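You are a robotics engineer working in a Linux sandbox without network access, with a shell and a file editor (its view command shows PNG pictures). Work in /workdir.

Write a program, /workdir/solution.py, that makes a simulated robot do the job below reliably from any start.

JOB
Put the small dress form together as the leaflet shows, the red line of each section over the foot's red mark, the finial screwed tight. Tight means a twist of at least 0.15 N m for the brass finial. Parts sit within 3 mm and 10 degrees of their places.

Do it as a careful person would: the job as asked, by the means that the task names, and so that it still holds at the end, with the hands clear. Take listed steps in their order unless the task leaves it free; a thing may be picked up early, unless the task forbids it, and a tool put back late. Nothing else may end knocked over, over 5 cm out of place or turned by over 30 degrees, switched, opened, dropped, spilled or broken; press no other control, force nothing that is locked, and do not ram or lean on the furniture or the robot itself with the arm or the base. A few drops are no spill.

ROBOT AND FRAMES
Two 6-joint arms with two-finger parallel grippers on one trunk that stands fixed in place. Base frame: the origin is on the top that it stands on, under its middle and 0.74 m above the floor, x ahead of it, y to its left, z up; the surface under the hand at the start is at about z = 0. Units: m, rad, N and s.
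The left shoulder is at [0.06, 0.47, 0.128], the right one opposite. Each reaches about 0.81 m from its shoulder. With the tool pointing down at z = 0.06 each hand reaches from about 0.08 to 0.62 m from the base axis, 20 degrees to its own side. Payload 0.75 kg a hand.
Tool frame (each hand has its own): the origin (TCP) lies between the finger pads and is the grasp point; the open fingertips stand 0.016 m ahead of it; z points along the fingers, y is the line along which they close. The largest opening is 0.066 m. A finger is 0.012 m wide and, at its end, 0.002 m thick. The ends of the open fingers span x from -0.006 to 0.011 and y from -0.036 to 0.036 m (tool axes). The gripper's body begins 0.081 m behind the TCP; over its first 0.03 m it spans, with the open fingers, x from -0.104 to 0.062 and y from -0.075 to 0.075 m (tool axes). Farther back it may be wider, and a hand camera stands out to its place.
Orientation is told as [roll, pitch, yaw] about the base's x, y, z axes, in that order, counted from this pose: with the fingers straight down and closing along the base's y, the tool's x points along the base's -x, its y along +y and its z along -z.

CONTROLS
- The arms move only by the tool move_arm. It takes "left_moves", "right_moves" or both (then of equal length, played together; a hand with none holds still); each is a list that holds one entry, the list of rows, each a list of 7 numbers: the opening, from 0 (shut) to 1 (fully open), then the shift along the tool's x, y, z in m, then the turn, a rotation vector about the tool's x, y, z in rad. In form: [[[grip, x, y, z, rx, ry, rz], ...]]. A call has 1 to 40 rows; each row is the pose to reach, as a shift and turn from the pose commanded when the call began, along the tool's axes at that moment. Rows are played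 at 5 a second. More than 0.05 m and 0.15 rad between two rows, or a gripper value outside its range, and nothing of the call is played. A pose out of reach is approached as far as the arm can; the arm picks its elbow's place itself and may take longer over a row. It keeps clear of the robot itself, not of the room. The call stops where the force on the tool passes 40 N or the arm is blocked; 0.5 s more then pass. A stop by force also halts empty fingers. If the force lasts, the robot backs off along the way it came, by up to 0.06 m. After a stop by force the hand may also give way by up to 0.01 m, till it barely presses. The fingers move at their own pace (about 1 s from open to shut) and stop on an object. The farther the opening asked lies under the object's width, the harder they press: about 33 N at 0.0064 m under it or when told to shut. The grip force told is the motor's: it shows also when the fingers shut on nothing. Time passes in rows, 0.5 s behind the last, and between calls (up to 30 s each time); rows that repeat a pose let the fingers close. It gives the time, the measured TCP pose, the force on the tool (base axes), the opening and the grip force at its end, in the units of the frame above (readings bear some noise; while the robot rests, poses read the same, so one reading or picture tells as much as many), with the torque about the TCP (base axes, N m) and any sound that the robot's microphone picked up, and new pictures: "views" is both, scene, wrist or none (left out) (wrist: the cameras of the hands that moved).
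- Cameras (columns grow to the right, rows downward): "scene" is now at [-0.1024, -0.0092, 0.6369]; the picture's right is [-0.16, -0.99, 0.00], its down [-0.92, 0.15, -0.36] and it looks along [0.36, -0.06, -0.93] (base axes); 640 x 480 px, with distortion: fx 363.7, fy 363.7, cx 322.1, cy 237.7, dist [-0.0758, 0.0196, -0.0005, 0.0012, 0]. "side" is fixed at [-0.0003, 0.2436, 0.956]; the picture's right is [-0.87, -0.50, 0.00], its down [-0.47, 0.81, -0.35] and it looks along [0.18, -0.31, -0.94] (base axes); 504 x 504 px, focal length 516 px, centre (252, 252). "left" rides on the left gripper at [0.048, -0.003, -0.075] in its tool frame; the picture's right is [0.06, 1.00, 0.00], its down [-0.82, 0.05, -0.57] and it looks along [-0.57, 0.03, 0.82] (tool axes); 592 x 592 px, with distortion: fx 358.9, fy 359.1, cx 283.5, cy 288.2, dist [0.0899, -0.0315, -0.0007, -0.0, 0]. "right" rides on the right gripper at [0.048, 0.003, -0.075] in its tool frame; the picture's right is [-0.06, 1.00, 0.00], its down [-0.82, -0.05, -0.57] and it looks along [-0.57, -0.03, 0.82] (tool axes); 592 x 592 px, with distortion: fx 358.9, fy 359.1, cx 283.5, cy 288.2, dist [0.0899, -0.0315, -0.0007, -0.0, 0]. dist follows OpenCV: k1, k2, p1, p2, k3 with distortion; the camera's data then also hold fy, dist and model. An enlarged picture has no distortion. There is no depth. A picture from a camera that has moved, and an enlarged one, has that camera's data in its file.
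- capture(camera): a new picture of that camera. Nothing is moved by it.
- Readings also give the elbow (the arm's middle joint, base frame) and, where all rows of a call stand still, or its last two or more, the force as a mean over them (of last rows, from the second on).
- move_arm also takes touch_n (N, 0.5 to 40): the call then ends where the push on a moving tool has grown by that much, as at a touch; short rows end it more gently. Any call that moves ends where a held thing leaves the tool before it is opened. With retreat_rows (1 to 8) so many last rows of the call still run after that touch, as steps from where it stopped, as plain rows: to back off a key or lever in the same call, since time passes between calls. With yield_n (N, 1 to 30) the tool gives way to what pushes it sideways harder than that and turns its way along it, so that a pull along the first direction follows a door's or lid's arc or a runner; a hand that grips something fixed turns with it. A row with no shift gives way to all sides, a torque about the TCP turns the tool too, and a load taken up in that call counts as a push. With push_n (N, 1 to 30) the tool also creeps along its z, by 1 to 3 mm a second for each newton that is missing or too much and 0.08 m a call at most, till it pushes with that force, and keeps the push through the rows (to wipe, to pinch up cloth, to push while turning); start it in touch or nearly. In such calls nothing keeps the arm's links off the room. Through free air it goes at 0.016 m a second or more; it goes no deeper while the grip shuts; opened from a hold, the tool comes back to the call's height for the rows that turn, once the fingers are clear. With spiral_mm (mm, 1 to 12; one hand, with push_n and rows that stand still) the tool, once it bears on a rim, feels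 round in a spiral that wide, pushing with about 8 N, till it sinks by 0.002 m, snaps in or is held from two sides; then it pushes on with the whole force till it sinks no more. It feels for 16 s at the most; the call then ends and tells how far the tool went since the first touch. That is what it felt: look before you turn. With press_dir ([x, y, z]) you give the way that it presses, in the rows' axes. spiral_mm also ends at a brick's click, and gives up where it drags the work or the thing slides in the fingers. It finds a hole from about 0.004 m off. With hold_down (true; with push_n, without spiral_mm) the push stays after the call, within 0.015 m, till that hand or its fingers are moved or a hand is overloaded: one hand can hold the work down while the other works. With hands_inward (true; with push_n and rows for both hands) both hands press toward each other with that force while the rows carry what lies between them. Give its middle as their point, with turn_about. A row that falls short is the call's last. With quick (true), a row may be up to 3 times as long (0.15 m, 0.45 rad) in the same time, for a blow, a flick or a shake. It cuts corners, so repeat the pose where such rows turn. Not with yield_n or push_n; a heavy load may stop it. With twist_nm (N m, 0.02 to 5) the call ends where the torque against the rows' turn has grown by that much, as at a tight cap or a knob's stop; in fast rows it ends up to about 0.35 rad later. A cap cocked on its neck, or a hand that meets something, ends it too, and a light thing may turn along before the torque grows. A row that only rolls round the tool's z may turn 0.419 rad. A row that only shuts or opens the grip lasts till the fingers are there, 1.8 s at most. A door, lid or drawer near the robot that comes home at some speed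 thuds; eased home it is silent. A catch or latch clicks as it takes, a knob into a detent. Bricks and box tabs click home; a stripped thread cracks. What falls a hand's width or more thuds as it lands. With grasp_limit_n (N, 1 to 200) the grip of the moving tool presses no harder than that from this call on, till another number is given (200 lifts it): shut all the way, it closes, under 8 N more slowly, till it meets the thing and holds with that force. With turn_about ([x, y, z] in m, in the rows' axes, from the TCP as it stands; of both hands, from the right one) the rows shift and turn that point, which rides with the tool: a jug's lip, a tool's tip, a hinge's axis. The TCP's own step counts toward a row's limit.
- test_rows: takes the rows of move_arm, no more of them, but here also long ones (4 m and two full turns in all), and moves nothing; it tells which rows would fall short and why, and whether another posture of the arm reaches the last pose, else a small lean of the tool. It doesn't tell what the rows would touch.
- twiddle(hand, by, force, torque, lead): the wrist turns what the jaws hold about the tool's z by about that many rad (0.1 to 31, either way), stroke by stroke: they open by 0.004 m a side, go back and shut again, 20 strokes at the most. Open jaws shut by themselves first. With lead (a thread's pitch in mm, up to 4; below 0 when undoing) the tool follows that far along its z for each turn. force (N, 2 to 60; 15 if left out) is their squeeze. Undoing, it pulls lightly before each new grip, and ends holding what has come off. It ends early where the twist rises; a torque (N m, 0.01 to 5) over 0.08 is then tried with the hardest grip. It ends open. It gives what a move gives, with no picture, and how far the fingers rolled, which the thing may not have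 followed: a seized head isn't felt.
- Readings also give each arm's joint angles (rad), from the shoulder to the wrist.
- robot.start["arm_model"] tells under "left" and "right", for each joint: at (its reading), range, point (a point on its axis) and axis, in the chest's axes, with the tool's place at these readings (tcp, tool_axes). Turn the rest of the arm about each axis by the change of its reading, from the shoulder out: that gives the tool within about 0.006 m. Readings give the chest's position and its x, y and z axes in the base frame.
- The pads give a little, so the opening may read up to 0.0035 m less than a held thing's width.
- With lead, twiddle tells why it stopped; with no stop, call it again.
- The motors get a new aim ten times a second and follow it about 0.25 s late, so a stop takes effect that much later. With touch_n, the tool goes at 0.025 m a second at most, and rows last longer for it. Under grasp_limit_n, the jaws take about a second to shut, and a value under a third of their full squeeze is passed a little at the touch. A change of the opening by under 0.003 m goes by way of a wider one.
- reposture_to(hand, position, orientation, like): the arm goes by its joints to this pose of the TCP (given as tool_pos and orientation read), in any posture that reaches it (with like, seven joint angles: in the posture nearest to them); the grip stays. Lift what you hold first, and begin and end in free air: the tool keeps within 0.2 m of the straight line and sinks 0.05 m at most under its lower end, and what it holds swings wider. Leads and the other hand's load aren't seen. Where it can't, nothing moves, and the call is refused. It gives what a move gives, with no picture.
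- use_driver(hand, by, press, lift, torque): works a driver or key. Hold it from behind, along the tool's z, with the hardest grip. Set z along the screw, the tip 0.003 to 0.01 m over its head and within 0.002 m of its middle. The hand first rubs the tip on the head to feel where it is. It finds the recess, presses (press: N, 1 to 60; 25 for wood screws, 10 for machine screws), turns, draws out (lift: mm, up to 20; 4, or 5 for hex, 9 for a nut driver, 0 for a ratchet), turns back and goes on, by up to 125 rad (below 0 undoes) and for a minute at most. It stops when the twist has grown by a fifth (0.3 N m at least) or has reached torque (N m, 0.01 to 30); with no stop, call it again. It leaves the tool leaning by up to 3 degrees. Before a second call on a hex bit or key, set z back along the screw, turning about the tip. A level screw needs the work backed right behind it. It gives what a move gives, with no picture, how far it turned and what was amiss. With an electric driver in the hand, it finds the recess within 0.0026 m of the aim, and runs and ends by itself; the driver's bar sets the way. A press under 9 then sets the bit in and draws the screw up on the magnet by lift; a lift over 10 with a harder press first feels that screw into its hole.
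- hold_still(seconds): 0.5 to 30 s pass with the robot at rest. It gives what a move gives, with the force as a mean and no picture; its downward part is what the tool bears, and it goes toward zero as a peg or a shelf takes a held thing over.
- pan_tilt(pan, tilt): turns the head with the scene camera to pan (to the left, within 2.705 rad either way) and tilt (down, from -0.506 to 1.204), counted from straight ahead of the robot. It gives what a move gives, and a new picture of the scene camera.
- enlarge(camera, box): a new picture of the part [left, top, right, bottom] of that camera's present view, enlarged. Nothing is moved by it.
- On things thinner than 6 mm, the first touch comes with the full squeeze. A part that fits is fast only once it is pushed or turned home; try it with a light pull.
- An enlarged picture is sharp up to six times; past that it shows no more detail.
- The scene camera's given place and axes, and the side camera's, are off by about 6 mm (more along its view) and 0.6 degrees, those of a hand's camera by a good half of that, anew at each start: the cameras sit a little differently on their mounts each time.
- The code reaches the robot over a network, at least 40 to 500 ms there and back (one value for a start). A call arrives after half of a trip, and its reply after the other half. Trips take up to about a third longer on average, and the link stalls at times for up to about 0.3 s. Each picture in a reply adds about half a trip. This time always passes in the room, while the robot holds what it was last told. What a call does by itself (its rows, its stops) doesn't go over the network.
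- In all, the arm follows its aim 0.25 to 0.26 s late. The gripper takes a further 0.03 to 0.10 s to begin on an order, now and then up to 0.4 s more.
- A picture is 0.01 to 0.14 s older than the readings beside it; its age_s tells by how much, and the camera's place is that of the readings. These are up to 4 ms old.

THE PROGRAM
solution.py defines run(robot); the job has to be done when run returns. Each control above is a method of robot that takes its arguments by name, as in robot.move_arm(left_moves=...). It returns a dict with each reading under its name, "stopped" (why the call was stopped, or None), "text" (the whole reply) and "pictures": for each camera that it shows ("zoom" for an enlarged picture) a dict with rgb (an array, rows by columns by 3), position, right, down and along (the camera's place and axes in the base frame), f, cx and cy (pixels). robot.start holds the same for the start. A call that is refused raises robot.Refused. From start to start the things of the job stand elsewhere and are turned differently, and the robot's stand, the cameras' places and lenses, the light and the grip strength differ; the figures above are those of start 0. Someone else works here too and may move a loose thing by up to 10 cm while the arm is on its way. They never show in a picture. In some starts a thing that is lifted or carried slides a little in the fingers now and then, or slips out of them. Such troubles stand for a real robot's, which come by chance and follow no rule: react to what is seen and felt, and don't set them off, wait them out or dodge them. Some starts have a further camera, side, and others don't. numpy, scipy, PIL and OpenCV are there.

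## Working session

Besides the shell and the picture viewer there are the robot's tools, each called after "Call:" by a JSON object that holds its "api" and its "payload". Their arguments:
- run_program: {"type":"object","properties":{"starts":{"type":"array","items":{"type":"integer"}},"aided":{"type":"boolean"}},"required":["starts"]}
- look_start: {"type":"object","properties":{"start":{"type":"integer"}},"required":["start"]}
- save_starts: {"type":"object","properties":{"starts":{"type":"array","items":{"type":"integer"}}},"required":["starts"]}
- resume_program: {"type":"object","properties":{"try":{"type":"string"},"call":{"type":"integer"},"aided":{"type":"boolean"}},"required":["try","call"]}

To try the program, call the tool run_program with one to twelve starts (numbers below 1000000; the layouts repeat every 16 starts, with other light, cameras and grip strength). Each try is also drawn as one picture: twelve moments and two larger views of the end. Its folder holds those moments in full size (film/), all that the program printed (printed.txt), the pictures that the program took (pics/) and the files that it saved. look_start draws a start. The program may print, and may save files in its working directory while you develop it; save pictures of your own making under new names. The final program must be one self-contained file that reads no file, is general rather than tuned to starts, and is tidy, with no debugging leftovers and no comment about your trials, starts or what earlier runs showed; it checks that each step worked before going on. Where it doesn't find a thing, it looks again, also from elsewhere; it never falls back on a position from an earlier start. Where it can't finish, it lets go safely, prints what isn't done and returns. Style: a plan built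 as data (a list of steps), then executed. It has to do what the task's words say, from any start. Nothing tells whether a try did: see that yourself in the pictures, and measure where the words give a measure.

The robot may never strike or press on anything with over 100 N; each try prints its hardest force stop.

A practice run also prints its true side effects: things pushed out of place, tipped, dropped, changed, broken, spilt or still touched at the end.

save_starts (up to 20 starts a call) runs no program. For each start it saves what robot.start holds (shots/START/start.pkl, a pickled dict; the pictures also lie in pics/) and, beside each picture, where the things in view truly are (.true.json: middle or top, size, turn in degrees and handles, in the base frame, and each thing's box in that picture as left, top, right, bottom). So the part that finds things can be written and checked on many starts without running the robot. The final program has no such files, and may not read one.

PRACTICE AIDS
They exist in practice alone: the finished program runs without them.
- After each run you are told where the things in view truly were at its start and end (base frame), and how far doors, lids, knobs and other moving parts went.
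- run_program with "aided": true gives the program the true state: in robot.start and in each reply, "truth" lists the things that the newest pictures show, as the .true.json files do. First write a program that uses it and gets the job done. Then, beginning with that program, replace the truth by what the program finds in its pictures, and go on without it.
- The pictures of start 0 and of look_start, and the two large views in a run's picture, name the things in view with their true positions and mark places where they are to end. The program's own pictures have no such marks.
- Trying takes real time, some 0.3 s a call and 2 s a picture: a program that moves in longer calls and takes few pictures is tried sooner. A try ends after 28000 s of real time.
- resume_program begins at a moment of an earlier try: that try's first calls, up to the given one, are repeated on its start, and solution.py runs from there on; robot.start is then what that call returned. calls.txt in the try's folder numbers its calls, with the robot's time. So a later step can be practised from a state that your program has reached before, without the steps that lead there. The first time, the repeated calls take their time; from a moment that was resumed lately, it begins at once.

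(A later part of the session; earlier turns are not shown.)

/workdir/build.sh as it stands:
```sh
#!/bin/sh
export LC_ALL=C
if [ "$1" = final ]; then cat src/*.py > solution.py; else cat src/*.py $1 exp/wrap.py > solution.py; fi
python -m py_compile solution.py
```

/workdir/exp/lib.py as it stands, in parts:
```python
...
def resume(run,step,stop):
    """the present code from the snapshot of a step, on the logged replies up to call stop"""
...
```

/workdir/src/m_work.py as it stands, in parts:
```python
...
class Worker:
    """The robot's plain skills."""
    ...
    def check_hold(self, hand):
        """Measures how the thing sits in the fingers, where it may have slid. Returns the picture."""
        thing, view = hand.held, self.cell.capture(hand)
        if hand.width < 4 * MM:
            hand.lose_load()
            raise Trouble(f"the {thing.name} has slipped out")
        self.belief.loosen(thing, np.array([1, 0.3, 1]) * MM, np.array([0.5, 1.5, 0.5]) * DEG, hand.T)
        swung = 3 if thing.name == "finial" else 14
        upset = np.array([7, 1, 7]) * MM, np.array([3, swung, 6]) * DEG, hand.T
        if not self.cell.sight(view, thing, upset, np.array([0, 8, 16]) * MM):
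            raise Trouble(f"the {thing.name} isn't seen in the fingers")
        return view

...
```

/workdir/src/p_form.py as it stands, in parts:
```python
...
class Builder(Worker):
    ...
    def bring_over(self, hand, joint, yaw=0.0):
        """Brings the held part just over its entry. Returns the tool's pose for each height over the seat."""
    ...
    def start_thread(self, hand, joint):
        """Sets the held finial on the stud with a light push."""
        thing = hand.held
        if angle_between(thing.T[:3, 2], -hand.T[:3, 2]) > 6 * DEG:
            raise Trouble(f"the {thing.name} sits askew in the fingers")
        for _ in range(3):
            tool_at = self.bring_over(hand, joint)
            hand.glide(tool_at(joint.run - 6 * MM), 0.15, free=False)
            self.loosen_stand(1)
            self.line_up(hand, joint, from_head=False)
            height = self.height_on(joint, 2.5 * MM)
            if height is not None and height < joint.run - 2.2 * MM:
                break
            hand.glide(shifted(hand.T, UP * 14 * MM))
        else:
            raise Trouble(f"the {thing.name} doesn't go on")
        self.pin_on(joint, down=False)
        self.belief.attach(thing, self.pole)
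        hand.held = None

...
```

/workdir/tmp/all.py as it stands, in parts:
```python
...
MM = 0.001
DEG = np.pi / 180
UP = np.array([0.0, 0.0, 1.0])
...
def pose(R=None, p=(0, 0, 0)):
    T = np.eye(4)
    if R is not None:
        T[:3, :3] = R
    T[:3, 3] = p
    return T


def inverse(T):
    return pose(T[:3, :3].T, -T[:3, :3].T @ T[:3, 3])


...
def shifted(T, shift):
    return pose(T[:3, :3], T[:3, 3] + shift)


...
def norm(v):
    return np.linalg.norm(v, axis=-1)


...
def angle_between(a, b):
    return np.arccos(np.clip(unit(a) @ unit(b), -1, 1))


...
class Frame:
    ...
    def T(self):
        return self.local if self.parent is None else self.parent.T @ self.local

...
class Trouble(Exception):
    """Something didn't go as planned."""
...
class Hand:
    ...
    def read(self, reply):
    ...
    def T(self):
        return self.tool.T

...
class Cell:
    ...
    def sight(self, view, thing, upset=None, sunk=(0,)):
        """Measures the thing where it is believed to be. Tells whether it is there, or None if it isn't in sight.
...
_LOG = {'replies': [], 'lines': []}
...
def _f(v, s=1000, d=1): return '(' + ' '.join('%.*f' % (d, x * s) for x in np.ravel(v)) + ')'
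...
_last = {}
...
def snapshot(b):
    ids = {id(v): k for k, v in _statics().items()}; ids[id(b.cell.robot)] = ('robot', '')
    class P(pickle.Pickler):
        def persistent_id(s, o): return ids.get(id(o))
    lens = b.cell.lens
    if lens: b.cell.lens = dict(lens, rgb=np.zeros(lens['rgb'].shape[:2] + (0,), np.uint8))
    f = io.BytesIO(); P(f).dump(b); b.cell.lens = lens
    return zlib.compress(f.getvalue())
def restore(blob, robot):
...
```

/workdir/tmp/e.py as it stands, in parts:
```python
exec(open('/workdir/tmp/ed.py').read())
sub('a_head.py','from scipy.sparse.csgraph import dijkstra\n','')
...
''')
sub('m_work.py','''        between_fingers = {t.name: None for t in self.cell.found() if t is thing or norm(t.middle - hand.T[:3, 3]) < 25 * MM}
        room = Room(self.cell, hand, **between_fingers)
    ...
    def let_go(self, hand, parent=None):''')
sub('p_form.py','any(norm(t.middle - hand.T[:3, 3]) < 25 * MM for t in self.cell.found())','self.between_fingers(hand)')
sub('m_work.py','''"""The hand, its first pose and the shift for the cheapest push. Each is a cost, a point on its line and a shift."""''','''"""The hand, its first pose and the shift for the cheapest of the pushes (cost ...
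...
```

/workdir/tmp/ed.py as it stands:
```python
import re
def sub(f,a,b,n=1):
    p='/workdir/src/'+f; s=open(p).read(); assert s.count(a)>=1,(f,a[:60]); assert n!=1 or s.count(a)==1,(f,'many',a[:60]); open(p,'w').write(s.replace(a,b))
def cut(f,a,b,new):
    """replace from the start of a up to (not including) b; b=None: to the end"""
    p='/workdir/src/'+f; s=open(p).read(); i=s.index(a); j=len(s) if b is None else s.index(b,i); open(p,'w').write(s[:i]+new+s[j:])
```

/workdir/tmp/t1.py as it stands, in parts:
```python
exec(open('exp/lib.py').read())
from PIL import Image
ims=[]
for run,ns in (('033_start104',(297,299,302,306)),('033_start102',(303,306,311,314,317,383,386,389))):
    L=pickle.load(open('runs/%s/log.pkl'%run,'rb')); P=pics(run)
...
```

```bash
cd /workdir; export LC_ALL=C OMP_NUM_THREADS=1; python - <<'E'
exec(open('/workdir/tmp/ed.py').read())
sub('m_work.py','''        swung = 3 if thing.name == "finial" else 14
        upset = np.array([7, 1, 7]) * MM, np.array([3, swung, 6]) * DEG, hand.T
        if not self.cell.sight(view, thing, upset, np.array([0, 8, 16]) * MM):
''','''        upset, sunk = (np.array([7, 1, 7]) * MM, np.array([3, 14, 6]) * DEG, hand.T), np.array([0, 8, 16]) * MM
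        if thing.name == "finial":  # a shiny ball tells little of its distance, so it is only let slide down
            upset, sunk = (np.array([0.7, 0.7, 5]) * MM, np.full(3, 3 * DEG), pose(None, thing.middle)), [0]
        if not self.cell.sight(view, thing, upset, sunk):
''')
sub('p_form.py','''        if angle_between(thing.T[:3, 2], -hand.T[:3, 2]) > 6 * DEG:
            raise Trouble(f"the {thing.name} sits askew in the fingers")
        for _ in range(3):
            tool_at = self.bring_over(hand, joint)
''','''        for _ in range(3):
            if angle_between(thing.T[:3, 2], -hand.T[:3, 2]) > 6 * DEG or norm(thing.local[:2, 3]) > 4 * MM:
                raise Trouble(f"the {thing.name} sits askew in the fingers")
            tool_at = self.bring_over(hand, joint)
''')
E
./build.sh; cat exp/replay.py; cat > tmp/t3.py <<'E'
exec(open('exp/lib.py').read())
import copy
orig=Worker.check_hold
def ch(self,hand):
    view=orig(self,hand)
    if hand.held.name=='finial':
        ref=hand.held.T; out='local %s'%_f(hand.held.local[:3,3])
        for d in (0,3,6,9):
            b=restore(snapshot(self),None); h=[x for x in b.hands if x.side==hand.side][0]
            v=copy.copy(view); v.camera=h.camera
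            b.cell.capture=lambda hand: v
            h.held.local=inverse(h.T)@shifted(h.held.T,UP*d*MM)
            try: orig(b,h); out+=' | %d %s'%(d,_f(inverse(h.T)[:3,:3]@(h.held.middle-hand.held.middle)))
            except Trouble as e: out+=' | %d lost'%d
        _last['builder']=self
        print(len(_LOG['replies']),out)
    return view
Worker.check_hold=ch
for run,stop in (('033_start104',300),('033_start102',311),('033_start96',400),('033_start99',400),('033_start105',400)):
    print(run)
    try: resume(run,11,stop)
    except Exception as e: print('end',repr(e)[:80])
E
python tmp/t3.py
```

```text
# usage: R=replay('runs/xxx',stop=N)  -> runs the present source on the logged replies up to call N; builder in _last['builder']
import sys,glob,json,pickle,os; sys.path.insert(0,'/workdir')
_src=''.join(open(f).read() for f in sorted(glob.glob('/workdir/src/*.py')))
if os.environ.get('OLD'): _src=open(os.environ['OLD']+'/solution.py').read()
else: _src+=(open(os.environ['EXTRA']).read() if os.environ.get('EXTRA') else '')+open('/workdir/exp/wrap.py').read()
open('/workdir/tmp/all.py','w').write(_src); exec(compile(_src,'/workdir/tmp/all.py','exec'))
exec('from tools_m'+open('/workdir/exp/dev.py').read().split('from tools_m')[1])
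class Stop(BaseException): pass
class Replay:
    class Refused(Exception): pass
    def __init__(s,d,stop):
        s.d,s.stop,s.n=d,stop,0; s.log=pickle.load(open(d+'/log.pkl','rb')); s.files=sorted(glob.glob(d+'/pics/[0-9]*.png')); s.start=s.fill(s.log['start'],0)
    def fill(s,r,n):
        for c,p in r.get('pictures',{}).items(): f=next(f for f in s.files if f.endswith(c+'.png')); s.files.remove(f); p['rgb']=cv2.imread(f)[:,:,::-1].copy(); s.last=f
        return r
    def __getattr__(s,name):
        def call(**k):
            if s.n>=min(s.stop,len(s.log['replies'])): raise Stop
            nm,kk,r=s.log['replies'][s.n]; s.n+=1
            if nm!=name or k.keys()!=kk.keys(): print('DIVERGED at',s.n,nm,name); raise Stop
            if 'refused' in r: s.skipped=s.__dict__.get('skipped',0)+1; raise s.Refused(r['refused'])
            return s.fill(r,s.n-s.__dict__.get('skipped',0))
        return call
VIEWS=[]
_spy(View,'__init__',after=lambda c,r,v,*a:(VIEWS.append(v),VIEWS.__delitem__(slice(0,-4))))
def replay(d,stop=10**6):
    try: run(Replay(d,stop))
    except Stop: pass
    return _last['builder']
def overlay(b,view,s=1):
    c=b.cell; im=None
    for t in c.found(): im=draw(view,[(t.shape,t.T)],c.hiders(view,t),s,im=im)
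    return im
033_start104
297 local (1.3 0.2 18.0) | 0 (0.1 -0.0 -0.1) | 3 (0.2 -0.1 -0.5) | 6 (0.3 -0.0 -0.9) | 9 (0.1 -0.1 -0.2)
299 local (1.7 0.2 17.4) | 0 (0.1 -0.0 -0.1) | 3 (0.2 0.0 -0.5) | 6 (0.3 0.0 -0.9) | 9 lost
033_start102
280 local (-3.6 -0.5 18.7) | 0 (0.0 -0.0 0.0) | 3 (0.2 0.0 -0.4) | 6 (0.4 0.1 -0.8) | 9 (0.1 -0.0 -0.1)
282 local (-6.2 -0.8 20.8) | 0 (-0.4 -0.1 0.4) | 3 (-0.1 -0.0 -0.0) | 6 (-0.4 -0.2 0.4) | 9 (-0.4 -0.2 0.4)
301 local (1.7 0.2 16.7) | 0 (0.0 0.0 -0.1) | 3 (0.2 0.0 -0.5) | 6 (0.3 0.0 -0.8) | 9 (0.1 0.0 -0.1)
303 local (2.0 0.0 16.1) | 0 (0.1 0.0 -0.2) | 3 (0.1 0.0 -0.4) | 6 (0.3 0.0 -0.8) | 9 (0.0 0.0 -0.1)
306 local (2.1 -0.0 15.9) | 0 (0.0 0.0 -0.0) | 3 (0.1 0.0 -0.4) | 6 (0.3 0.0 -0.8) | 9 (0.0 -0.0 -0.1)
DIVERGED at 311 capture move_arm
033_start96
299 local (1.7 0.2 22.7) | 0 (0.0 -0.0 -0.1) | 3 (0.1 -0.0 -0.4) | 6 (0.3 0.0 -0.8) | 9 (-0.0 -0.1 -0.1)
302 local (2.0 0.3 22.1) | 0 (0.1 0.0 -0.1) | 3 (0.2 -0.0 -0.4) | 6 (0.3 0.0 -0.8) | 9 (2.4 0.2 -6.9)
306 local (2.0 0.3 22.0) | 0 (0.0 -0.0 -0.0) | 3 (0.2 0.0 -0.4) | 6 (-0.0 -0.0 0.0) | 9 (0.0 0.0 -0.0)
312 local (1.8 0.3 22.2) | 0 (-0.1 -0.0 0.1) | 3 (0.1 -0.0 -0.3) | 6 (0.3 0.1 -0.9) | 9 (-0.1 -0.0 0.1)
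033_start99
272 local (-4.2 -0.7 18.9) | 0 (0.0 -0.0 -0.1) | 3 (0.3 -0.0 -0.5) | 6 (0.5 0.0 -1.0) | 9 (0.0 -0.0 -0.1)
274 local (-5.2 -0.7 19.5) | 0 (-0.1 -0.0 0.1) | 3 (0.1 0.0 -0.3) | 6 (0.3 0.0 -0.8) | 9 (-0.1 -0.0 0.0)
291 local (0.6 0.2 16.6) | 0 (0.1 0.0 -0.1) | 3 (0.2 -0.0 -0.5) | 6 (0.3 0.0 -0.9) | 9 (0.1 0.1 -0.2)
293 local (0.7 0.1 16.5) | 0 (0.0 0.0 -0.1) | 3 (0.3 0.0 -0.5) | 6 (0.4 0.0 -0.9) | 9 (0.1 0.0 -0.1)
295 local (0.8 0.2 16.4) | 0 (0.0 0.0 -0.0) | 3 (0.2 0.0 -0.4) | 6 (0.3 0.0 -0.8) | 9 (-0.0 0.0 0.0)
299 local (0.8 0.2 16.1) | 0 (0.0 -0.0 -0.0) | 3 (0.1 -0.0 -0.4) | 6 (0.2 -0.0 -0.7) | 9 (0.0 -0.0 -0.1)
033_start105
311 local (13.1 0.4 -1.5) | 0 (0.0 -0.0 -0.1) | 3 (0.1 -0.1 -0.4) | 6 (0.2 -0.2 -0.8) | 9 (0.0 -0.0 -0.1)
313 local (12.6 0.3 -0.6) | 0 (0.1 -0.2 0.3) | 3 (-0.1 -0.2 0.2) | 6 (0.1 -0.2 0.3) | 9 (0.1 -0.2 0.3)
329 local (-13.3 0.2 20.0) | 0 (-0.0 0.0 0.1) | 3 (-0.0 -0.0 -0.3) | 6 (-0.0 -0.0 -0.0) | 9 (-0.0 0.0 0.0)
331 local (-13.7 -0.0 20.8) | 0 (-0.1 -0.1 0.1) | 3 (0.2 -0.0 -0.3) | 6 (0.5 -0.0 -0.7) | 9 (-0.0 -0.1 0.1)
350 local (-0.1 0.1 18.9) | 0 (0.1 -0.0 -0.1) | 3 (0.2 -0.0 -0.5) | 6 (0.3 -0.1 -0.8) | 9 (0.1 -0.0 -0.2)
352 local (-0.0 0.1 18.8) | 0 (0.0 -0.0 -0.1) | 3 (0.2 -0.0 -0.5) | 6 (0.4 -0.0 -0.9) | 9 (0.1 -0.0 -0.1)
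356 local (0.1 0.1 18.6) | 0 (0.0 0.0 -0.0) | 3 (0.3 0.0 -0.5) | 6 (0.5 0.0 -1.0) | 9 (0.1 0.0 -0.1)
359 local (0.2 0.3 18.7) | 0 (0.0 0.0 -0.0) | 3 (0.3 0.0 -0.6) | 6 (0.5 0.0 -1.0) | 9 (0.1 0.0 -0.1)
```

Call:
{"api": "run_program", "payload": {"starts": [102,104,108,109,110,111,112,113,114,115,116,117], "aided": true}}

```text
start 102: the program ran to its end; ended at 2043 s after 637 calls; force stops 1, the hardest at 46 N; side effects: none; picture: runs/034_start102/film.png
truly, at the start (base frame, m): iron foot middle [0.155, 0.012, 0.02], turned 168.0 degrees; square pole middle [0.184, -0.249, 0.028], turned 99.0 degrees; wooden column middle [0.113, -0.146, 0.026], turned -9.0 degrees; hip section middle [0.215, 0.297, 0.033], turned 150.0 degrees; waist section middle [0.076, 0.143, 0.021], turned -147.0 degrees; bust section middle [0.024, 0.23, 0.044], turned -1.0 degrees; neck piece middle [0.323, 0.097, 0.01], turned 77.0 degrees; neck plate middle [0.341, 0.163, 0.005], turned 38.0 degrees; brass finial middle [0.231, -0.104, 0.023], turned -180.0 degrees; dress form leaflet middle [0.533, -0.074, 0.133], turned -76.0 degrees; pole board middle [0.176, -0.189, 0.011], turned -81.0 degrees; section board middle [0.158, 0.27, 0.004], turned -90.0 degrees; yellow t-shirt middle [0.372, -0.444, 0.009], its own corners (two of the hem, then the upper outer ends) [[0.438, -0.323, 0.002], [0.431, -0.325, 0.016], [0.509, -0.425, 0.009], [0.518, -0.435, 0.01]], the middle of its top edge [0.276, -0.347, 0.023], 32% lying open; pink scarf middle [0.395, 0.508, 0.018], its own corners [[0.434, 0.483, 0.001], [0.495, 0.59, 0.001], [0.3, 0.601, 0.001], [0.266, 0.441, 0.001]], 37% lying open
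truly, at the end (base frame, m): iron foot middle [0.146, 0.082, 0.02], turned -177.0 degrees; square pole middle [0.147, 0.082, 0.146], turned -87.0 degrees; wooden column middle [0.146, 0.081, 0.062], turned 93.0 degrees; hip section middle [0.147, 0.081, 0.105], turned 180.0 degrees; waist section middle [0.202, -0.066, 0.031], turned -5.0 degrees; bust section middle [0.024, 0.23, 0.044], turned -1.0 degrees; neck piece middle [0.323, 0.097, 0.01], turned 77.0 degrees; neck plate middle [0.341, 0.163, 0.005], turned 38.0 degrees; brass finial middle [0.213, -0.11, 0.023], turned 159.0 degrees; pink scarf middle [0.395, 0.508, 0.018], its own corners [[0.434, 0.483, 0.001], [0.495, 0.59, 0.001], [0.3, 0.601, 0.001], [0.266, 0.441, 0.001]], 37% lying open; yellow t-shirt middle [0.372, -0.444, 0.009], its own corners (two of the hem, then the upper outer ends) [[0.438, -0.323, 0.002], [0.431, -0.325, 0.016], [0.509, -0.425, 0.009], [0.518, -0.435, 0.01]], the middle of its top edge [0.276, -0.347, 0.023], 32% lying open; section board middle [0.158, 0.271, 0.004], turned -90.0 degrees; pole board middle [0.176, -0.189, 0.011], turned -81.0 degrees
Trying to slide on the hip section: the hip isn't where it was.
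Trying to slide on the waist section: the left hand was stopped in row 9 (left hand): the force on the tool passed its limit at 46 N (the readings are from after the stop); the commanded pose is now the measured one.
Trying to slide on the waist section: the waist doesn't sit on its place.
Trying to slide on the waist section: the waist can't be pushed to a better place.
Trying to slide on the waist section: the waist isn't where it was.
Trying to slide on the waist section: the waist isn't found.
Trying to slide on the waist section: the waist isn't where it was.
Trying to slide on the waist section: the waist isn't found.
Trying to slide on the waist section: the waist isn't where it was.
Trying to slide on the waist section: the waist isn't where it was.
Trying to slide on the waist section: the waist isn't where it was.
Trying to slide on the waist section: the waist isn't found.
Trying to slide on the waist section: the waist isn't where it was.
Not done: slide on the waist section; slide on the bust section; slide on the neck piece; slide on the neck plate; screw the finial on; look the form over.
calls 637 real 2963s cpu 524s troubles 13

start 104: the program ran to its end; ended at 1085 s after 388 calls; force stops 0; side effects: none; picture: runs/034_start104/film.png
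truly, at the start (base frame, m): iron foot middle [0.188, -0.06, 0.02], turned -90.0 degrees; square pole middle [0.124, -0.331, 0.028], turned 78.0 degrees; wooden column middle [0.277, -0.051, 0.018], turned 1.0 degrees; hip section middle [0.071, 0.33, 0.025], turned -18.0 degrees; waist section middle [0.027, 0.17, 0.029], turned 22.0 degrees; bust section middle [0.197, 0.211, 0.044], turned -173.0 degrees; neck piece middle [0.232, 0.034, 0.01], turned -175.0 degrees; neck plate middle [0.179, 0.081, 0.013], turned -169.0 degrees; brass finial middle [0.016, -0.109, 0.015], turned 9.0 degrees; yellow t-shirt middle [0.372, -0.544, 0.009], its own corners (two of the hem, then the upper outer ends) [[0.438, -0.423, 0.002], [0.431, -0.425, 0.016], [0.509, -0.525, 0.009], [0.518, -0.535, 0.01]], the middle of its top edge [0.276, -0.447, 0.023], 32% lying open; dress form leaflet middle [0.449, -0.095, 0.133], turned -93.0 degrees; section board middle [0.162, 0.171, 0.004], turned -87.0 degrees; pole board middle [0.138, -0.273, 0.011], turned -102.0 degrees; pink scarf middle [0.395, 0.408, 0.018], its own corners [[0.434, 0.383, 0.001], [0.495, 0.49, 0.001], [0.3, 0.501, 0.001], [0.266, 0.341, 0.001]], 37% lying open
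truly, at the end (base frame, m): iron foot middle [0.188, -0.06, 0.02], turned -90.0 degrees; square pole middle [0.188, -0.06, 0.146], turned 180.0 degrees; wooden column middle [0.189, -0.06, 0.062], turned -2.0 degrees; hip section middle [0.189, -0.059, 0.105], turned -92.0 degrees; waist section middle [0.188, -0.06, 0.151], turned -91.0 degrees; bust section middle [0.184, -0.06, 0.207], turned -91.0 degrees; neck piece middle [0.188, -0.06, 0.252], turned -90.0 degrees; neck plate middle [0.188, -0.06, 0.267], turned -91.0 degrees; brass finial middle [0.188, -0.06, 0.286], turned -146.0 degrees; pink scarf middle [0.395, 0.408, 0.018], its own corners [[0.434, 0.383, 0.001], [0.495, 0.49, 0.001], [0.3, 0.501, 0.001], [0.266, 0.341, 0.001]], 37% lying open; yellow t-shirt middle [0.372, -0.544, 0.009], its own corners (two of the hem, then the upper outer ends) [[0.438, -0.423, 0.002], [0.431, -0.425, 0.016], [0.509, -0.525, 0.009], [0.518, -0.535, 0.01]], the middle of its top edge [0.276, -0.447, 0.023], 32% lying open; pole board middle [0.138, -0.273, 0.011], turned -102.0 degrees; dress form leaflet middle [0.449, -0.095, 0.133], turned -93.0 degrees; section board middle [0.162, 0.171, 0.004], turned -87.0 degrees
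Trying to slide on the waist section: the left hand was stopped in row 10 (left hand): the held thing left the tool; the commanded pose is now the measured one.
The dress form is put together.
calls 388 real 1737s cpu 198s troubles 1

start 108: the program ran to its end; ended at 1160 s after 409 calls; force stops 0; side effects: none; picture: runs/034_start108/film.png
truly, at the start (base frame, m): iron foot middle [0.241, -0.036, 0.02], turned 30.0 degrees; square pole middle [0.156, -0.34, 0.028], turned 90.0 degrees; wooden column middle [0.22, -0.219, 0.026], turned 160.0 degrees; hip section middle [0.34, 0.142, 0.025], turned -97.0 degrees; waist section middle [0.102, 0.132, 0.029], turned 177.0 degrees; bust section middle [0.136, 0.281, 0.042], turned -79.0 degrees; neck piece middle [0.289, -0.21, 0.018], turned 115.0 degrees; neck plate middle [0.1, 0.014, 0.005], turned -17.0 degrees; brass finial middle [0.308, -0.161, 0.015], turned 83.0 degrees; yellow t-shirt middle [0.372, -0.544, 0.009], its own corners (two of the hem, then the upper outer ends) [[0.438, -0.423, 0.002], [0.431, -0.425, 0.016], [0.509, -0.525, 0.009], [0.518, -0.535, 0.01]], the middle of its top edge [0.276, -0.447, 0.023], 32% lying open; dress form leaflet middle [0.554, -0.238, 0.133], turned -91.0 degrees; section board middle [0.134, 0.177, 0.004], turned -93.0 degrees; pole board middle [0.158, -0.28, 0.011], turned -90.0 degrees; pink scarf middle [0.395, 0.408, 0.018], its own corners [[0.434, 0.383, 0.001], [0.495, 0.49, 0.001], [0.3, 0.501, 0.001], [0.266, 0.341, 0.001]], 37% lying open
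truly, at the end (base frame, m): iron foot middle [0.226, -0.062, 0.02], turned 31.0 degrees; square pole middle [0.226, -0.061, 0.146], turned -151.0 degrees; wooden column middle [0.227, -0.061, 0.062], turned -152.0 degrees; hip section middle [0.226, -0.061, 0.105], turned 28.0 degrees; waist section middle [0.226, -0.062, 0.151], turned 28.0 degrees; bust section middle [0.228, -0.065, 0.207], turned 29.0 degrees; neck piece middle [0.226, -0.062, 0.252], turned 30.0 degrees; neck plate middle [0.226, -0.061, 0.267], turned -154.0 degrees; brass finial middle [0.226, -0.061, 0.286], turned 9.0 degrees; pink scarf middle [0.395, 0.408, 0.018], its own corners [[0.434, 0.383, 0.001], [0.495, 0.49, 0.001], [0.3, 0.501, 0.001], [0.266, 0.341, 0.001]], 37% lying open; yellow t-shirt middle [0.372, -0.544, 0.009], its own corners (two of the hem, then the upper outer ends) [[0.438, -0.423, 0.002], [0.431, -0.425, 0.016], [0.509, -0.525, 0.009], [0.518, -0.535, 0.01]], the middle of its top edge [0.276, -0.447, 0.023], 32% lying open; dress form leaflet middle [0.554, -0.238, 0.133], turned -91.0 degrees; pole board middle [0.158, -0.28, 0.011], turned -90.0 degrees; section board middle [0.134, 0.176, 0.004], turned -93.0 degrees
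Trying to slide on the hip section: the hip isn't where it was.
The dress form is put together.
calls 409 real 1780s cpu 171s troubles 1

start 109: the program ran to its end; ended at 823 s after 275 calls; force stops 0; side effects: none; picture: runs/034_start109/film.png
truly, at the start (base frame, m): iron foot middle [0.142, -0.014, 0.02], turned 26.0 degrees; square pole middle [0.202, -0.316, 0.028], turned 100.0 degrees; wooden column middle [0.334, -0.108, 0.018], turned 44.0 degrees; hip section middle [0.192, 0.313, 0.033], turned 6.0 degrees; waist section middle [0.104, 0.119, 0.028], turned 89.0 degrees; bust section middle [0.3, 0.065, 0.036], turned -110.0 degrees; neck piece middle [0.126, -0.228, 0.018], turned -91.0 degrees; neck plate middle [0.047, 0.348, 0.005], turned 96.0 degrees; brass finial middle [0.226, 0.094, 0.015], turned 169.0 degrees; dress form leaflet middle [0.48, -0.084, 0.133], turned -93.0 degrees; pole board middle [0.193, -0.257, 0.011], turned -80.0 degrees; section board middle [0.158, 0.22, 0.004], turned -90.0 degrees; yellow t-shirt middle [0.372, -0.494, 0.009], its own corners (two of the hem, then the upper outer ends) [[0.438, -0.373, 0.002], [0.431, -0.374, 0.016], [0.509, -0.475, 0.009], [0.519, -0.485, 0.01]], the middle of its top edge [0.276, -0.397, 0.023], 32% lying open; pink scarf middle [0.395, 0.458, 0.018], its own corners [[0.434, 0.434, 0.001], [0.495, 0.54, 0.001], [0.3, 0.551, 0.001], [0.266, 0.391, 0.001]], 37% lying open
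truly, at the end (base frame, m): iron foot middle [0.142, -0.014, 0.02], turned 26.0 degrees; square pole middle [0.142, -0.015, 0.146], turned -154.0 degrees; wooden column middle [0.143, -0.015, 0.062], turned -155.0 degrees; hip section middle [0.142, -0.014, 0.105], turned 26.0 degrees; waist section middle [0.143, -0.015, 0.151], turned 26.0 degrees; bust section middle [0.144, -0.018, 0.208], turned 24.0 degrees; neck piece middle [0.143, -0.015, 0.253], turned -64.0 degrees; neck plate middle [0.098, 0.372, 0.005], turned 120.0 degrees; brass finial middle [0.226, 0.094, 0.015], turned 169.0 degrees; pink scarf middle [0.395, 0.458, 0.018], its own corners [[0.434, 0.434, 0.001], [0.495, 0.54, 0.001], [0.3, 0.551, 0.001], [0.266, 0.391, 0.001]], 37% lying open; yellow t-shirt middle [0.372, -0.494, 0.009], its own corners (two of the hem, then the upper outer ends) [[0.438, -0.373, 0.002], [0.431, -0.374, 0.016], [0.509, -0.475, 0.009], [0.519, -0.485, 0.01]], the middle of its top edge [0.276, -0.397, 0.023], 32% lying open; pole board middle [0.193, -0.257, 0.011], turned -80.0 degrees; section board middle [0.158, 0.22, 0.004], turned -90.0 degrees; dress form leaflet middle [0.48, -0.084, 0.133], turned -93.0 degrees
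Trying to slide on the neck plate: the plate can't be pushed to a better place.
Trying to slide on the neck plate: the plate can't be pushed to a better place.
Trying to slide on the neck plate: the plate can't be pushed to a better place.
Trying to slide on the neck plate: the plate can't be pushed to a better place.
Trying to slide on the neck plate: the plate can't be pushed to a better place.
Trying to slide on the neck plate: the plate can't be pushed to a better place.
Trying to slide on the neck plate: the plate can't be pushed to a better place.
Trying to slide on the neck plate: the plate can't be pushed to a better place.
Trying to slide on the neck plate: the plate can't be pushed to a better place.
Trying to slide on the neck plate: the plate can't be pushed to a better place.
Trying to slide on the neck plate: the plate can't be pushed to a better place.
Trying to slide on the neck plate: the plate can't be pushed to a better place.
Not done: slide on the neck plate; screw the finial on; look the form over.
calls 275 real 1591s cpu 335s troubles 12

start 110: the program ran to its end; ended at 900 s after 363 calls; force stops 0; side effects: none; picture: runs/034_start110/film.png
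truly, at the start (base frame, m): iron foot middle [0.238, -0.02, 0.02], turned -3.0 degrees; square pole middle [0.144, -0.302, 0.028], turned 88.0 degrees; wooden column middle [0.277, -0.127, 0.018], turned -62.0 degrees; hip section middle [0.3, 0.271, 0.033], turned -37.0 degrees; waist section middle [0.093, 0.14, 0.029], turned 130.0 degrees; bust section middle [0.16, 0.246, 0.044], turned -92.0 degrees; neck piece middle [0.332, -0.193, 0.01], turned -126.0 degrees; neck plate middle [0.021, 0.322, 0.009], turned 159.0 degrees; brass finial middle [0.141, -0.166, 0.023], turned -170.0 degrees; dress form leaflet middle [0.508, -0.086, 0.133], turned -94.0 degrees; section board middle [0.163, 0.216, 0.004], turned -92.0 degrees; pole board middle [0.148, -0.242, 0.011], turned -92.0 degrees; yellow t-shirt middle [0.372, -0.494, 0.009], its own corners (two of the hem, then the upper outer ends) [[0.438, -0.373, 0.002], [0.431, -0.374, 0.016], [0.509, -0.475, 0.009], [0.519, -0.485, 0.01]], the middle of its top edge [0.276, -0.397, 0.023], 32% lying open
truly, at the end (base frame, m): iron foot middle [0.218, -0.057, 0.02], turned -2.0 degrees; square pole middle [0.218, -0.057, 0.146], turned 87.0 degrees; wooden column middle [0.218, -0.056, 0.062], turned 86.0 degrees; hip section middle [0.218, -0.056, 0.105], turned -5.0 degrees; waist section middle [0.218, -0.057, 0.151], turned -5.0 degrees; bust section middle [0.218, -0.06, 0.207], turned -4.0 degrees; neck piece middle [0.217, -0.057, 0.252], turned -4.0 degrees; neck plate middle [0.218, -0.057, 0.267], turned -4.0 degrees; brass finial middle [0.218, -0.057, 0.286], turned 81.0 degrees; pink scarf middle [0.395, 0.458, 0.018], its own corners [[0.434, 0.434, 0.001], [0.495, 0.54, 0.001], [0.3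, 0.551, 0.001], [0.266, 0.391, 0.001]], 37% lying open; yellow t-shirt middle [0.372, -0.494, 0.009], its own corners (two of the hem, then the upper outer ends) [[0.438, -0.373, 0.002], [0.431, -0.374, 0.016], [0.509, -0.475, 0.009], [0.519, -0.485, 0.01]], the middle of its top edge [0.276, -0.397, 0.023], 32% lying open; pole board middle [0.148, -0.242, 0.011], turned -92.0 degrees; section board middle [0.163, 0.216, 0.004], turned -92.0 degrees
The dress form is put together.
calls 363 real 1475s cpu 146s troubles 0

start 111: the program ran to its end; ended at 927 s after 357 calls; force stops 0; side effects: none; picture: runs/034_start111/film.png
truly, at the start (base frame, m): iron foot middle [0.232, 0.035, 0.02], turned -113.0 degrees; square pole middle [0.123, -0.308, 0.028], turned 89.0 degrees; wooden column middle [0.212, -0.128, 0.018], turned 56.0 degrees; hip section middle [0.251, 0.2, 0.032], turned 29.0 degrees; waist section middle [-0.006, 0.241, 0.029], turned 99.0 degrees; bust section middle [0.182, 0.298, 0.044], turned 22.0 degrees; neck piece middle [0.244, -0.076, 0.01], turned -173.0 degrees; neck plate middle [0.096, 0.287, 0.013], turned -21.0 degrees; brass finial middle [0.071, -0.087, 0.015], turned 179.0 degrees; dress form leaflet middle [0.492, -0.169, 0.133], turned -90.0 degrees; section board middle [0.108, 0.22, 0.004], turned -90.0 degrees; pole board middle [0.126, -0.248, 0.011], turned -91.0 degrees; pink scarf middle [0.345, 0.458, 0.018], its own corners [[0.384, 0.433, 0.001], [0.445, 0.54, 0.001], [0.25, 0.551, 0.001], [0.216, 0.391, 0.001]], 37% lying open; yellow t-shirt middle [0.322, -0.494, 0.009], its own corners (two of the hem, then the upper outer ends) [[0.388, -0.373, 0.002], [0.381, -0.374, 0.016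], [0.459, -0.475, 0.009], [0.469, -0.485, 0.01]], the middle of its top edge [0.226, -0.397, 0.023], 32% lying open
truly, at the end (base frame, m): iron foot middle [0.215, 0.065, 0.02], turned -106.0 degrees; square pole middle [0.216, 0.065, 0.146], turned -104.0 degrees; wooden column middle [0.216, 0.064, 0.062], turned 74.0 degrees; hip section middle [0.217, 0.064, 0.105], turned -106.0 degrees; waist section middle [0.215, 0.065, 0.151], turned -107.0 degrees; bust section middle [0.211, 0.066, 0.207], turned -104.0 degrees; neck piece middle [0.216, 0.065, 0.252], turned 165.0 degrees; neck plate middle [0.215, 0.065, 0.267], turned 165.0 degrees; brass finial middle [0.216, 0.065, 0.286], turned 71.0 degrees; pink scarf middle [0.345, 0.458, 0.018], its own corners [[0.384, 0.433, 0.001], [0.445, 0.54, 0.001], [0.25, 0.551, 0.001], [0.216, 0.391, 0.001]], 37% lying open; yellow t-shirt middle [0.322, -0.494, 0.009], its own corners (two of the hem, then the upper outer ends) [[0.388, -0.373, 0.002], [0.381, -0.374, 0.016], [0.459, -0.475, 0.009], [0.469, -0.485, 0.01]], the middle of its top edge [0.226, -0.397, 0.023], 32% lying open; dress form leaflet middle [0.492, -0.169, 0.133], turned -90.0 degrees; pole board middle [0.126, -0.248, 0.011], turned -91.0 degrees; section board middle [0.108, 0.22, 0.004], turned -90.0 degrees
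The dress form is put together.
calls 357 real 1540s cpu 149s troubles 0

start 112: the program ran to its end; ended at 1336 s after 495 calls; force stops 0; side effects: none; picture: runs/034_start112/film.png
truly, at the start (base frame, m): iron foot middle [0.134, -0.02, 0.02], turned -90.0 degrees; square pole middle [0.156, -0.29, 0.028], turned 90.0 degrees; wooden column middle [0.215, -0.165, 0.026], turned -78.0 degrees; hip section middle [-0.014, 0.185, 0.025], turned 97.0 degrees; waist section middle [0.3, -0.067, 0.021], turned -41.0 degrees; bust section middle [0.201, 0.109, 0.041], turned 83.0 degrees; neck piece middle [0.103, 0.079, 0.01], turned 48.0 degrees; neck plate middle [0.352, 0.184, 0.005], turned 153.0 degrees; brass finial middle [0.078, -0.117, 0.015], turned -121.0 degrees; dress form leaflet middle [0.535, -0.107, 0.133], turned -85.0 degrees; section board middle [0.158, 0.22, 0.004], turned -90.0 degrees; pole board middle [0.158, -0.23, 0.011], turned -90.0 degrees; yellow t-shirt middle [0.372, -0.494, 0.009], its own corners (two of the hem, then the upper outer ends) [[0.438, -0.373, 0.002], [0.431, -0.375, 0.016], [0.509, -0.475, 0.009], [0.518, -0.485, 0.01]], the middle of its top edge [0.276, -0.397, 0.023], 32% lying open
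truly, at the end (base frame, m): iron foot middle [0.125, -0.055, 0.02], turned -94.0 degrees; square pole middle [0.125, -0.055, 0.146], turned 174.0 degrees; wooden column middle [0.126, -0.055, 0.062], turned 83.0 degrees; hip section middle [0.126, -0.055, 0.105], turned -97.0 degrees; waist section middle [0.125, -0.055, 0.151], turned -96.0 degrees; bust section middle [0.121, -0.054, 0.207], turned -96.0 degrees; neck piece middle [0.126, -0.055, 0.252], turned 84.0 degrees; neck plate middle [0.125, -0.055, 0.267], turned 173.0 degrees; brass finial middle [0.125, -0.055, 0.286], turned -158.0 degrees; pink scarf middle [0.395, 0.458, 0.018], its own corners [[0.434, 0.433, 0.001], [0.495, 0.54, 0.001], [0.3, 0.551, 0.001], [0.266, 0.391, 0.001]], 37% lying open; yellow t-shirt middle [0.372, -0.494, 0.009], its own corners (two of the hem, then the upper outer ends) [[0.438, -0.373, 0.002], [0.431, -0.375, 0.016], [0.509, -0.475, 0.009], [0.518, -0.485, 0.01]], the middle of its top edge [0.276, -0.397, 0.023], 32% lying open; pole board middle [0.158, -0.23, 0.011], turned -90.0 degrees; section board middle [0.158, 0.22, 0.004], turned -90.0 degrees
Trying to screw the finial on: the right hand was stopped in row 13 (right hand): the held thing left the tool; the commanded pose is now the measured one.
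Trying to screw the finial on: the right hand was unable to reach a pose.
The dress form is put together.
calls 495 real 2173s cpu 342s troubles 2

start 113: the program ran to its end; ended at 935 s after 374 calls; force stops 0; side effects: none; picture: runs/034_start113/film.png
truly, at the start (base frame, m): iron foot middle [0.19, -0.076, 0.02], turned -91.0 degrees; square pole middle [0.17, -0.336, 0.028], turned 94.0 degrees; wooden column middle [0.328, -0.132, 0.018], turned 52.0 degrees; hip section middle [0.345, 0.112, 0.031], turned -9.0 degrees; waist section middle [0.154, 0.091, 0.029], turned -9.0 degrees; bust section middle [0.074, 0.333, 0.036], turned -153.0 degrees; neck piece middle [0.11, -0.255, 0.018], turned 14.0 degrees; neck plate middle [0.24, 0.051, 0.005], turned -119.0 degrees; brass finial middle [0.074, -0.076, 0.015], turned 180.0 degrees; pink scarf middle [0.395, 0.408, 0.018], its own corners [[0.434, 0.383, 0.001], [0.495, 0.49, 0.001], [0.3, 0.501, 0.001], [0.266, 0.341, 0.001]], 37% lying open; yellow t-shirt middle [0.372, -0.544, 0.009], its own corners (two of the hem, then the upper outer ends) [[0.438, -0.423, 0.002], [0.431, -0.425, 0.016], [0.509, -0.525, 0.009], [0.518, -0.535, 0.01]], the middle of its top edge [0.276, -0.447, 0.023], 32% lying open; dress form leaflet middle [0.528, -0.174, 0.133], turned -110.0 degrees; pole board middle [0.167, -0.276, 0.011], turned -86.0 degrees; section board middle [0.203, 0.171, 0.004], turned -97.0 degrees
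truly, at the end (base frame, m): iron foot middle [0.19, -0.077, 0.02], turned -93.0 degrees; square pole middle [0.19, -0.077, 0.146], turned 177.0 degrees; wooden column middle [0.19, -0.076, 0.062], turned 84.0 degrees; hip section middle [0.192, -0.077, 0.105], turned -97.0 degrees; waist section middle [0.19, -0.076, 0.151], turned -96.0 degrees; bust section middle [0.187, -0.076, 0.207], turned -94.0 degrees; neck piece middle [0.19, -0.076, 0.252], turned 84.0 degrees; neck plate middle [0.191, -0.077, 0.267], turned -94.0 degrees; brass finial middle [0.19, -0.077, 0.286], turned 154.0 degrees; pink scarf middle [0.395, 0.408, 0.018], its own corners [[0.434, 0.383, 0.001], [0.495, 0.49, 0.001], [0.3, 0.501, 0.001], [0.266, 0.341, 0.001]], 37% lying open; yellow t-shirt middle [0.372, -0.544, 0.009], its own corners (two of the hem, then the upper outer ends) [[0.438, -0.423, 0.002], [0.431, -0.425, 0.016], [0.509, -0.525, 0.009], [0.518, -0.535, 0.01]], the middle of its top edge [0.276, -0.447, 0.023], 32% lying open; pole board middle [0.167, -0.276, 0.011], turned -86.0 degrees; dress form leaflet middle [0.528, -0.174, 0.133], turned -110.0 degrees; section board middle [0.203, 0.171, 0.004], turned -97.0 degrees
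The dress form is put together.
calls 374 real 1567s cpu 168s troubles 0

start 114: the program ran to its end; ended at 982 s after 369 calls; force stops 0; side effects: none; picture: runs/034_start114/film.png
truly, at the start (base frame, m): iron foot middle [0.238, 0.032, 0.02], turned -28.0 degrees; square pole middle [0.178, -0.317, 0.028], turned 88.0 degrees; wooden column middle [0.207, -0.088, 0.018], turned -7.0 degrees; hip section middle [0.331, 0.232, 0.03], turned 49.0 degrees; waist section middle [-0.008, 0.312, 0.021], turned 91.0 degrees; bust section middle [0.004, 0.183, 0.036], turned 42.0 degrees; neck piece middle [0.287, -0.262, 0.018], turned 73.0 degrees; neck plate middle [0.183, 0.366, 0.005], turned 12.0 degrees; brass finial middle [0.089, -0.091, 0.015], turned 106.0 degrees; dress form leaflet middle [0.527, -0.133, 0.133], turned -99.0 degrees; section board middle [0.172, 0.226, 0.004], turned -89.0 degrees; pole board middle [0.182, -0.257, 0.011], turned -92.0 degrees; yellow t-shirt middle [0.372, -0.494, 0.009], its own corners (two of the hem, then the upper outer ends) [[0.438, -0.373, 0.002], [0.431, -0.375, 0.016], [0.509, -0.475, 0.009], [0.518, -0.485, 0.01]], the middle of its top edge [0.276, -0.397, 0.023], 32% lying open; pink scarf middle [0.395, 0.458, 0.018], its own corners [[0.434, 0.433, 0.001], [0.495, 0.54, 0.001], [0.3, 0.551, 0.001], [0.266, 0.391, 0.001]], 37% lying open
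truly, at the end (base frame, m): iron foot middle [0.215, 0.07, 0.02], turned -29.0 degrees; square pole middle [0.215, 0.07, 0.146], turned -117.0 degrees; wooden column middle [0.215, 0.07, 0.062], turned -28.0 degrees; hip section middle [0.216, 0.072, 0.105], turned -29.0 degrees; waist section middle [0.215, 0.07, 0.15], turned -30.0 degrees; bust section middle [0.213, 0.066, 0.207], turned -28.0 degrees; neck piece middle [0.215, 0.07, 0.252], turned 153.0 degrees; neck plate middle [0.215, 0.07, 0.267], turned 152.0 degrees; brass finial middle [0.215, 0.07, 0.286], turned 80.0 degrees; pink scarf middle [0.395, 0.458, 0.018], its own corners [[0.434, 0.433, 0.001], [0.495, 0.54, 0.001], [0.3, 0.551, 0.001], [0.266, 0.391, 0.001]], 37% lying open; yellow t-shirt middle [0.372, -0.494, 0.009], its own corners (two of the hem, then the upper outer ends) [[0.438, -0.373, 0.002], [0.431, -0.375, 0.016], [0.509, -0.475, 0.009], [0.518, -0.485, 0.01]], the middle of its top edge [0.276, -0.397, 0.023], 32% lying open; pole board middle [0.182, -0.257, 0.011], turned -92.0 degrees; section board middle [0.172, 0.226, 0.004], turned -89.0 degrees; dress form leaflet middle [0.527, -0.133, 0.133], turned -99.0 degrees
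The dress form is put together.
calls 369 real 1559s cpu 140s troubles 0

start 115: the program ran to its end; ended at 969 s after 392 calls; force stops 0; side effects: none; picture: runs/034_start115/film.png
truly, at the start (base frame, m): iron foot middle [0.154, 0.011, 0.02], turned 107.0 degrees; square pole middle [0.181, -0.321, 0.028], turned 84.0 degrees; wooden column middle [0.065, -0.173, 0.026], turned 35.0 degrees; hip section middle [0.332, 0.197, 0.029], turned 144.0 degrees; waist section middle [-0.003, 0.151, 0.021], turned 150.0 degrees; bust section middle [0.223, 0.193, 0.044], turned 119.0 degrees; neck piece middle [0.288, -0.073, 0.01], turned 130.0 degrees; neck plate middle [0.098, 0.291, 0.013], turned 63.0 degrees; brass finial middle [0.297, -0.226, 0.023], turned 118.0 degrees; dress form leaflet middle [0.534, -0.114, 0.133], turned -77.0 degrees; yellow t-shirt middle [0.372, -0.494, 0.009], its own corners (two of the hem, then the upper outer ends) [[0.438, -0.373, 0.002], [0.431, -0.375, 0.016], [0.509, -0.475, 0.009], [0.518, -0.485, 0.01]], the middle of its top edge [0.276, -0.397, 0.023], 32% lying open; pole board middle [0.189, -0.262, 0.011], turned -96.0 degrees; section board middle [0.16, 0.244, 0.004], turned -86.0 degrees
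truly, at the end (base frame, m): iron foot middle [0.127, 0.04, 0.02], turned 106.0 degrees; square pole middle [0.127, 0.04, 0.146], turned -165.0 degrees; wooden column middle [0.126, 0.04, 0.062], turned -167.0 degrees; hip section middle [0.125, 0.04, 0.105], turned 104.0 degrees; waist section middle [0.128, 0.04, 0.151], turned 103.0 degrees; bust section middle [0.13, 0.041, 0.207], turned 105.0 degrees; neck piece middle [0.126, 0.04, 0.252], turned 103.0 degrees; neck plate middle [0.126, 0.04, 0.267], turned -167.0 degrees; brass finial middle [0.127, 0.04, 0.286], turned -136.0 degrees; pink scarf middle [0.395, 0.458, 0.018], its own corners [[0.434, 0.433, 0.001], [0.495, 0.54, 0.001], [0.3, 0.551, 0.001], [0.266, 0.391, 0.001]], 37% lying open; yellow t-shirt middle [0.372, -0.494, 0.009], its own corners (two of the hem, then the upper outer ends) [[0.438, -0.373, 0.002], [0.431, -0.375, 0.016], [0.509, -0.475, 0.009], [0.518, -0.485, 0.01]], the middle of its top edge [0.276, -0.397, 0.023], 32% lying open; pole board middle [0.189, -0.262, 0.011], turned -96.0 degrees; section board middle [0.16, 0.244, 0.004], turned -86.0 degrees
The dress form is put together.
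calls 392 real 1546s cpu 142s troubles 0

start 116: the program ran to its end; ended at 1148 s after 434 calls; force stops 0; side effects: none; picture: runs/034_start116/film.png
truly, at the start (base frame, m): iron foot middle [0.166, -0.035, 0.02], turned 97.0 degrees; square pole middle [0.134, -0.283, 0.028], turned 82.0 degrees; wooden column middle [0.178, -0.193, 0.026], turned -134.0 degrees; hip section middle [0.226, 0.153, 0.033], turned 172.0 degrees; waist section middle [0.078, 0.308, 0.029], turned 23.0 degrees; bust section middle [0.263, 0.263, 0.044], turned 116.0 degrees; neck piece middle [0.316, 0.065, 0.01], turned -3.0 degrees; neck plate middle [-0.019, 0.313, 0.005], turned 168.0 degrees; brass finial middle [0.119, -0.14, 0.023], turned -7.0 degrees; dress form leaflet middle [0.546, -0.132, 0.133], turned -108.0 degrees; pole board middle [0.145, -0.224, 0.011], turned -98.0 degrees; section board middle [0.162, 0.228, 0.004], turned -93.0 degrees; yellow t-shirt middle [0.372, -0.494, 0.009], its own corners (two of the hem, then the upper outer ends) [[0.438, -0.373, 0.002], [0.431, -0.374, 0.016], [0.509, -0.475, 0.009], [0.519, -0.485, 0.01]], the middle of its top edge [0.276, -0.397, 0.023], 32% lying open; pink scarf middle [0.395, 0.458, 0.018], its own corners [[0.434, 0.434, 0.001], [0.495, 0.54, 0.001], [0.3, 0.551, 0.001], [0.266, 0.391, 0.001]], 37% lying open
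truly, at the end (base frame, m): iron foot middle [0.153, -0.05, 0.02], turned 91.0 degrees; square pole middle [0.153, -0.051, 0.146], turned 180.0 degrees; wooden column middle [0.153, -0.05, 0.062], turned 179.0 degrees; hip section middle [0.152, -0.051, 0.105], turned 89.0 degrees; waist section middle [0.154, -0.051, 0.151], turned 90.0 degrees; bust section middle [0.157, -0.051, 0.207], turned 89.0 degrees; neck piece middle [0.153, -0.051, 0.252], turned -1.0 degrees; neck plate middle [0.153, -0.051, 0.267], turned -92.0 degrees; brass finial middle [0.153, -0.051, 0.286], turned -174.0 degrees; pink scarf middle [0.395, 0.458, 0.018], its own corners [[0.434, 0.434, 0.001], [0.495, 0.54, 0.001], [0.3, 0.551, 0.001], [0.266, 0.391, 0.001]], 37% lying open; yellow t-shirt middle [0.372, -0.494, 0.009], its own corners (two of the hem, then the upper outer ends) [[0.438, -0.373, 0.002], [0.431, -0.374, 0.016], [0.509, -0.475, 0.009], [0.519, -0.485, 0.01]], the middle of its top edge [0.276, -0.397, 0.023], 32% lying open; section board middle [0.162, 0.228, 0.004], turned -93.0 degrees; pole board middle [0.145, -0.224, 0.011], turned -98.0 degrees; dress form leaflet middle [0.546, -0.132, 0.133], turned -108.0 degrees
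Trying to screw the finial on: the right hand was stopped in row 9 (right hand): the held thing left the tool; the commanded pose is now the measured one.
Trying to screw the finial on: there is no room to take the finial.
The dress form is put together.
calls 434 real 1887s cpu 262s troubles 2

start 117: the program ran to its end; ended at 1229 s after 458 calls; force stops 0; side effects: none; picture: runs/034_start117/film.png
truly, at the start (base frame, m): iron foot middle [0.139, -0.035, 0.02], turned 104.0 degrees; square pole middle [0.195, -0.315, 0.028], turned 84.0 degrees; wooden column middle [0.175, -0.216, 0.026], turned -84.0 degrees; hip section middle [0.288, 0.21, 0.033], turned -113.0 degrees; waist section middle [0.05, 0.207, 0.029], turned -132.0 degrees; bust section middle [0.19, 0.118, 0.035], turned -23.0 degrees; neck piece middle [0.25, -0.106, 0.01], turned 94.0 degrees; neck plate middle [-0.002, 0.343, 0.005], turned 77.0 degrees; brass finial middle [0.108, 0.118, 0.023], turned 95.0 degrees; pole board middle [0.203, -0.255, 0.011], turned -96.0 degrees; dress form leaflet middle [0.554, -0.198, 0.133], turned -92.0 degrees; section board middle [0.164, 0.206, 0.004], turned -94.0 degrees; yellow t-shirt middle [0.372, -0.494, 0.009], its own corners (two of the hem, then the upper outer ends) [[0.438, -0.373, 0.002], [0.431, -0.375, 0.016], [0.509, -0.475, 0.009], [0.518, -0.485, 0.01]], the middle of its top edge [0.276, -0.397, 0.023], 32% lying open; pink scarf middle [0.395, 0.458, 0.018], its own corners [[0.434, 0.433, 0.001], [0.495, 0.54, 0.001], [0.3, 0.551, 0.001], [0.266, 0.391, 0.001]], 37% lying open
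truly, at the end (base frame, m): iron foot middle [0.139, -0.035, 0.02], turned 104.0 degrees; square pole middle [0.139, -0.035, 0.146], turned -167.0 degrees; wooden column middle [0.139, -0.035, 0.062], turned 12.0 degrees; hip section middle [0.138, -0.035, 0.105], turned 102.0 degrees; waist section middle [0.14, -0.034, 0.151], turned 103.0 degrees; bust section middle [0.143, -0.034, 0.207], turned 102.0 degrees; neck piece middle [0.139, -0.035, 0.252], turned 12.0 degrees; neck plate middle [0.139, -0.034, 0.267], turned -167.0 degrees; brass finial middle [0.139, -0.035, 0.286], turned 112.0 degrees; pink scarf middle [0.395, 0.458, 0.018], its own corners [[0.434, 0.433, 0.001], [0.495, 0.54, 0.001], [0.3, 0.551, 0.001], [0.266, 0.391, 0.001]], 37% lying open; yellow t-shirt middle [0.372, -0.494, 0.009], its own corners (two of the hem, then the upper outer ends) [[0.438, -0.373, 0.002], [0.431, -0.375, 0.016], [0.509, -0.475, 0.009], [0.518, -0.485, 0.01]], the middle of its top edge [0.276, -0.397, 0.023], 32% lying open; pole board middle [0.203, -0.255, 0.011], turned -96.0 degrees; dress form leaflet middle [0.554, -0.198, 0.133], turned -92.0 degrees; section board middle [0.164, 0.206, 0.004], turned -94.0 degrees
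Trying to slide on the column: the column isn't where it was.
The dress form is put together.
calls 458 real 1821s cpu 178s troubles 1
```

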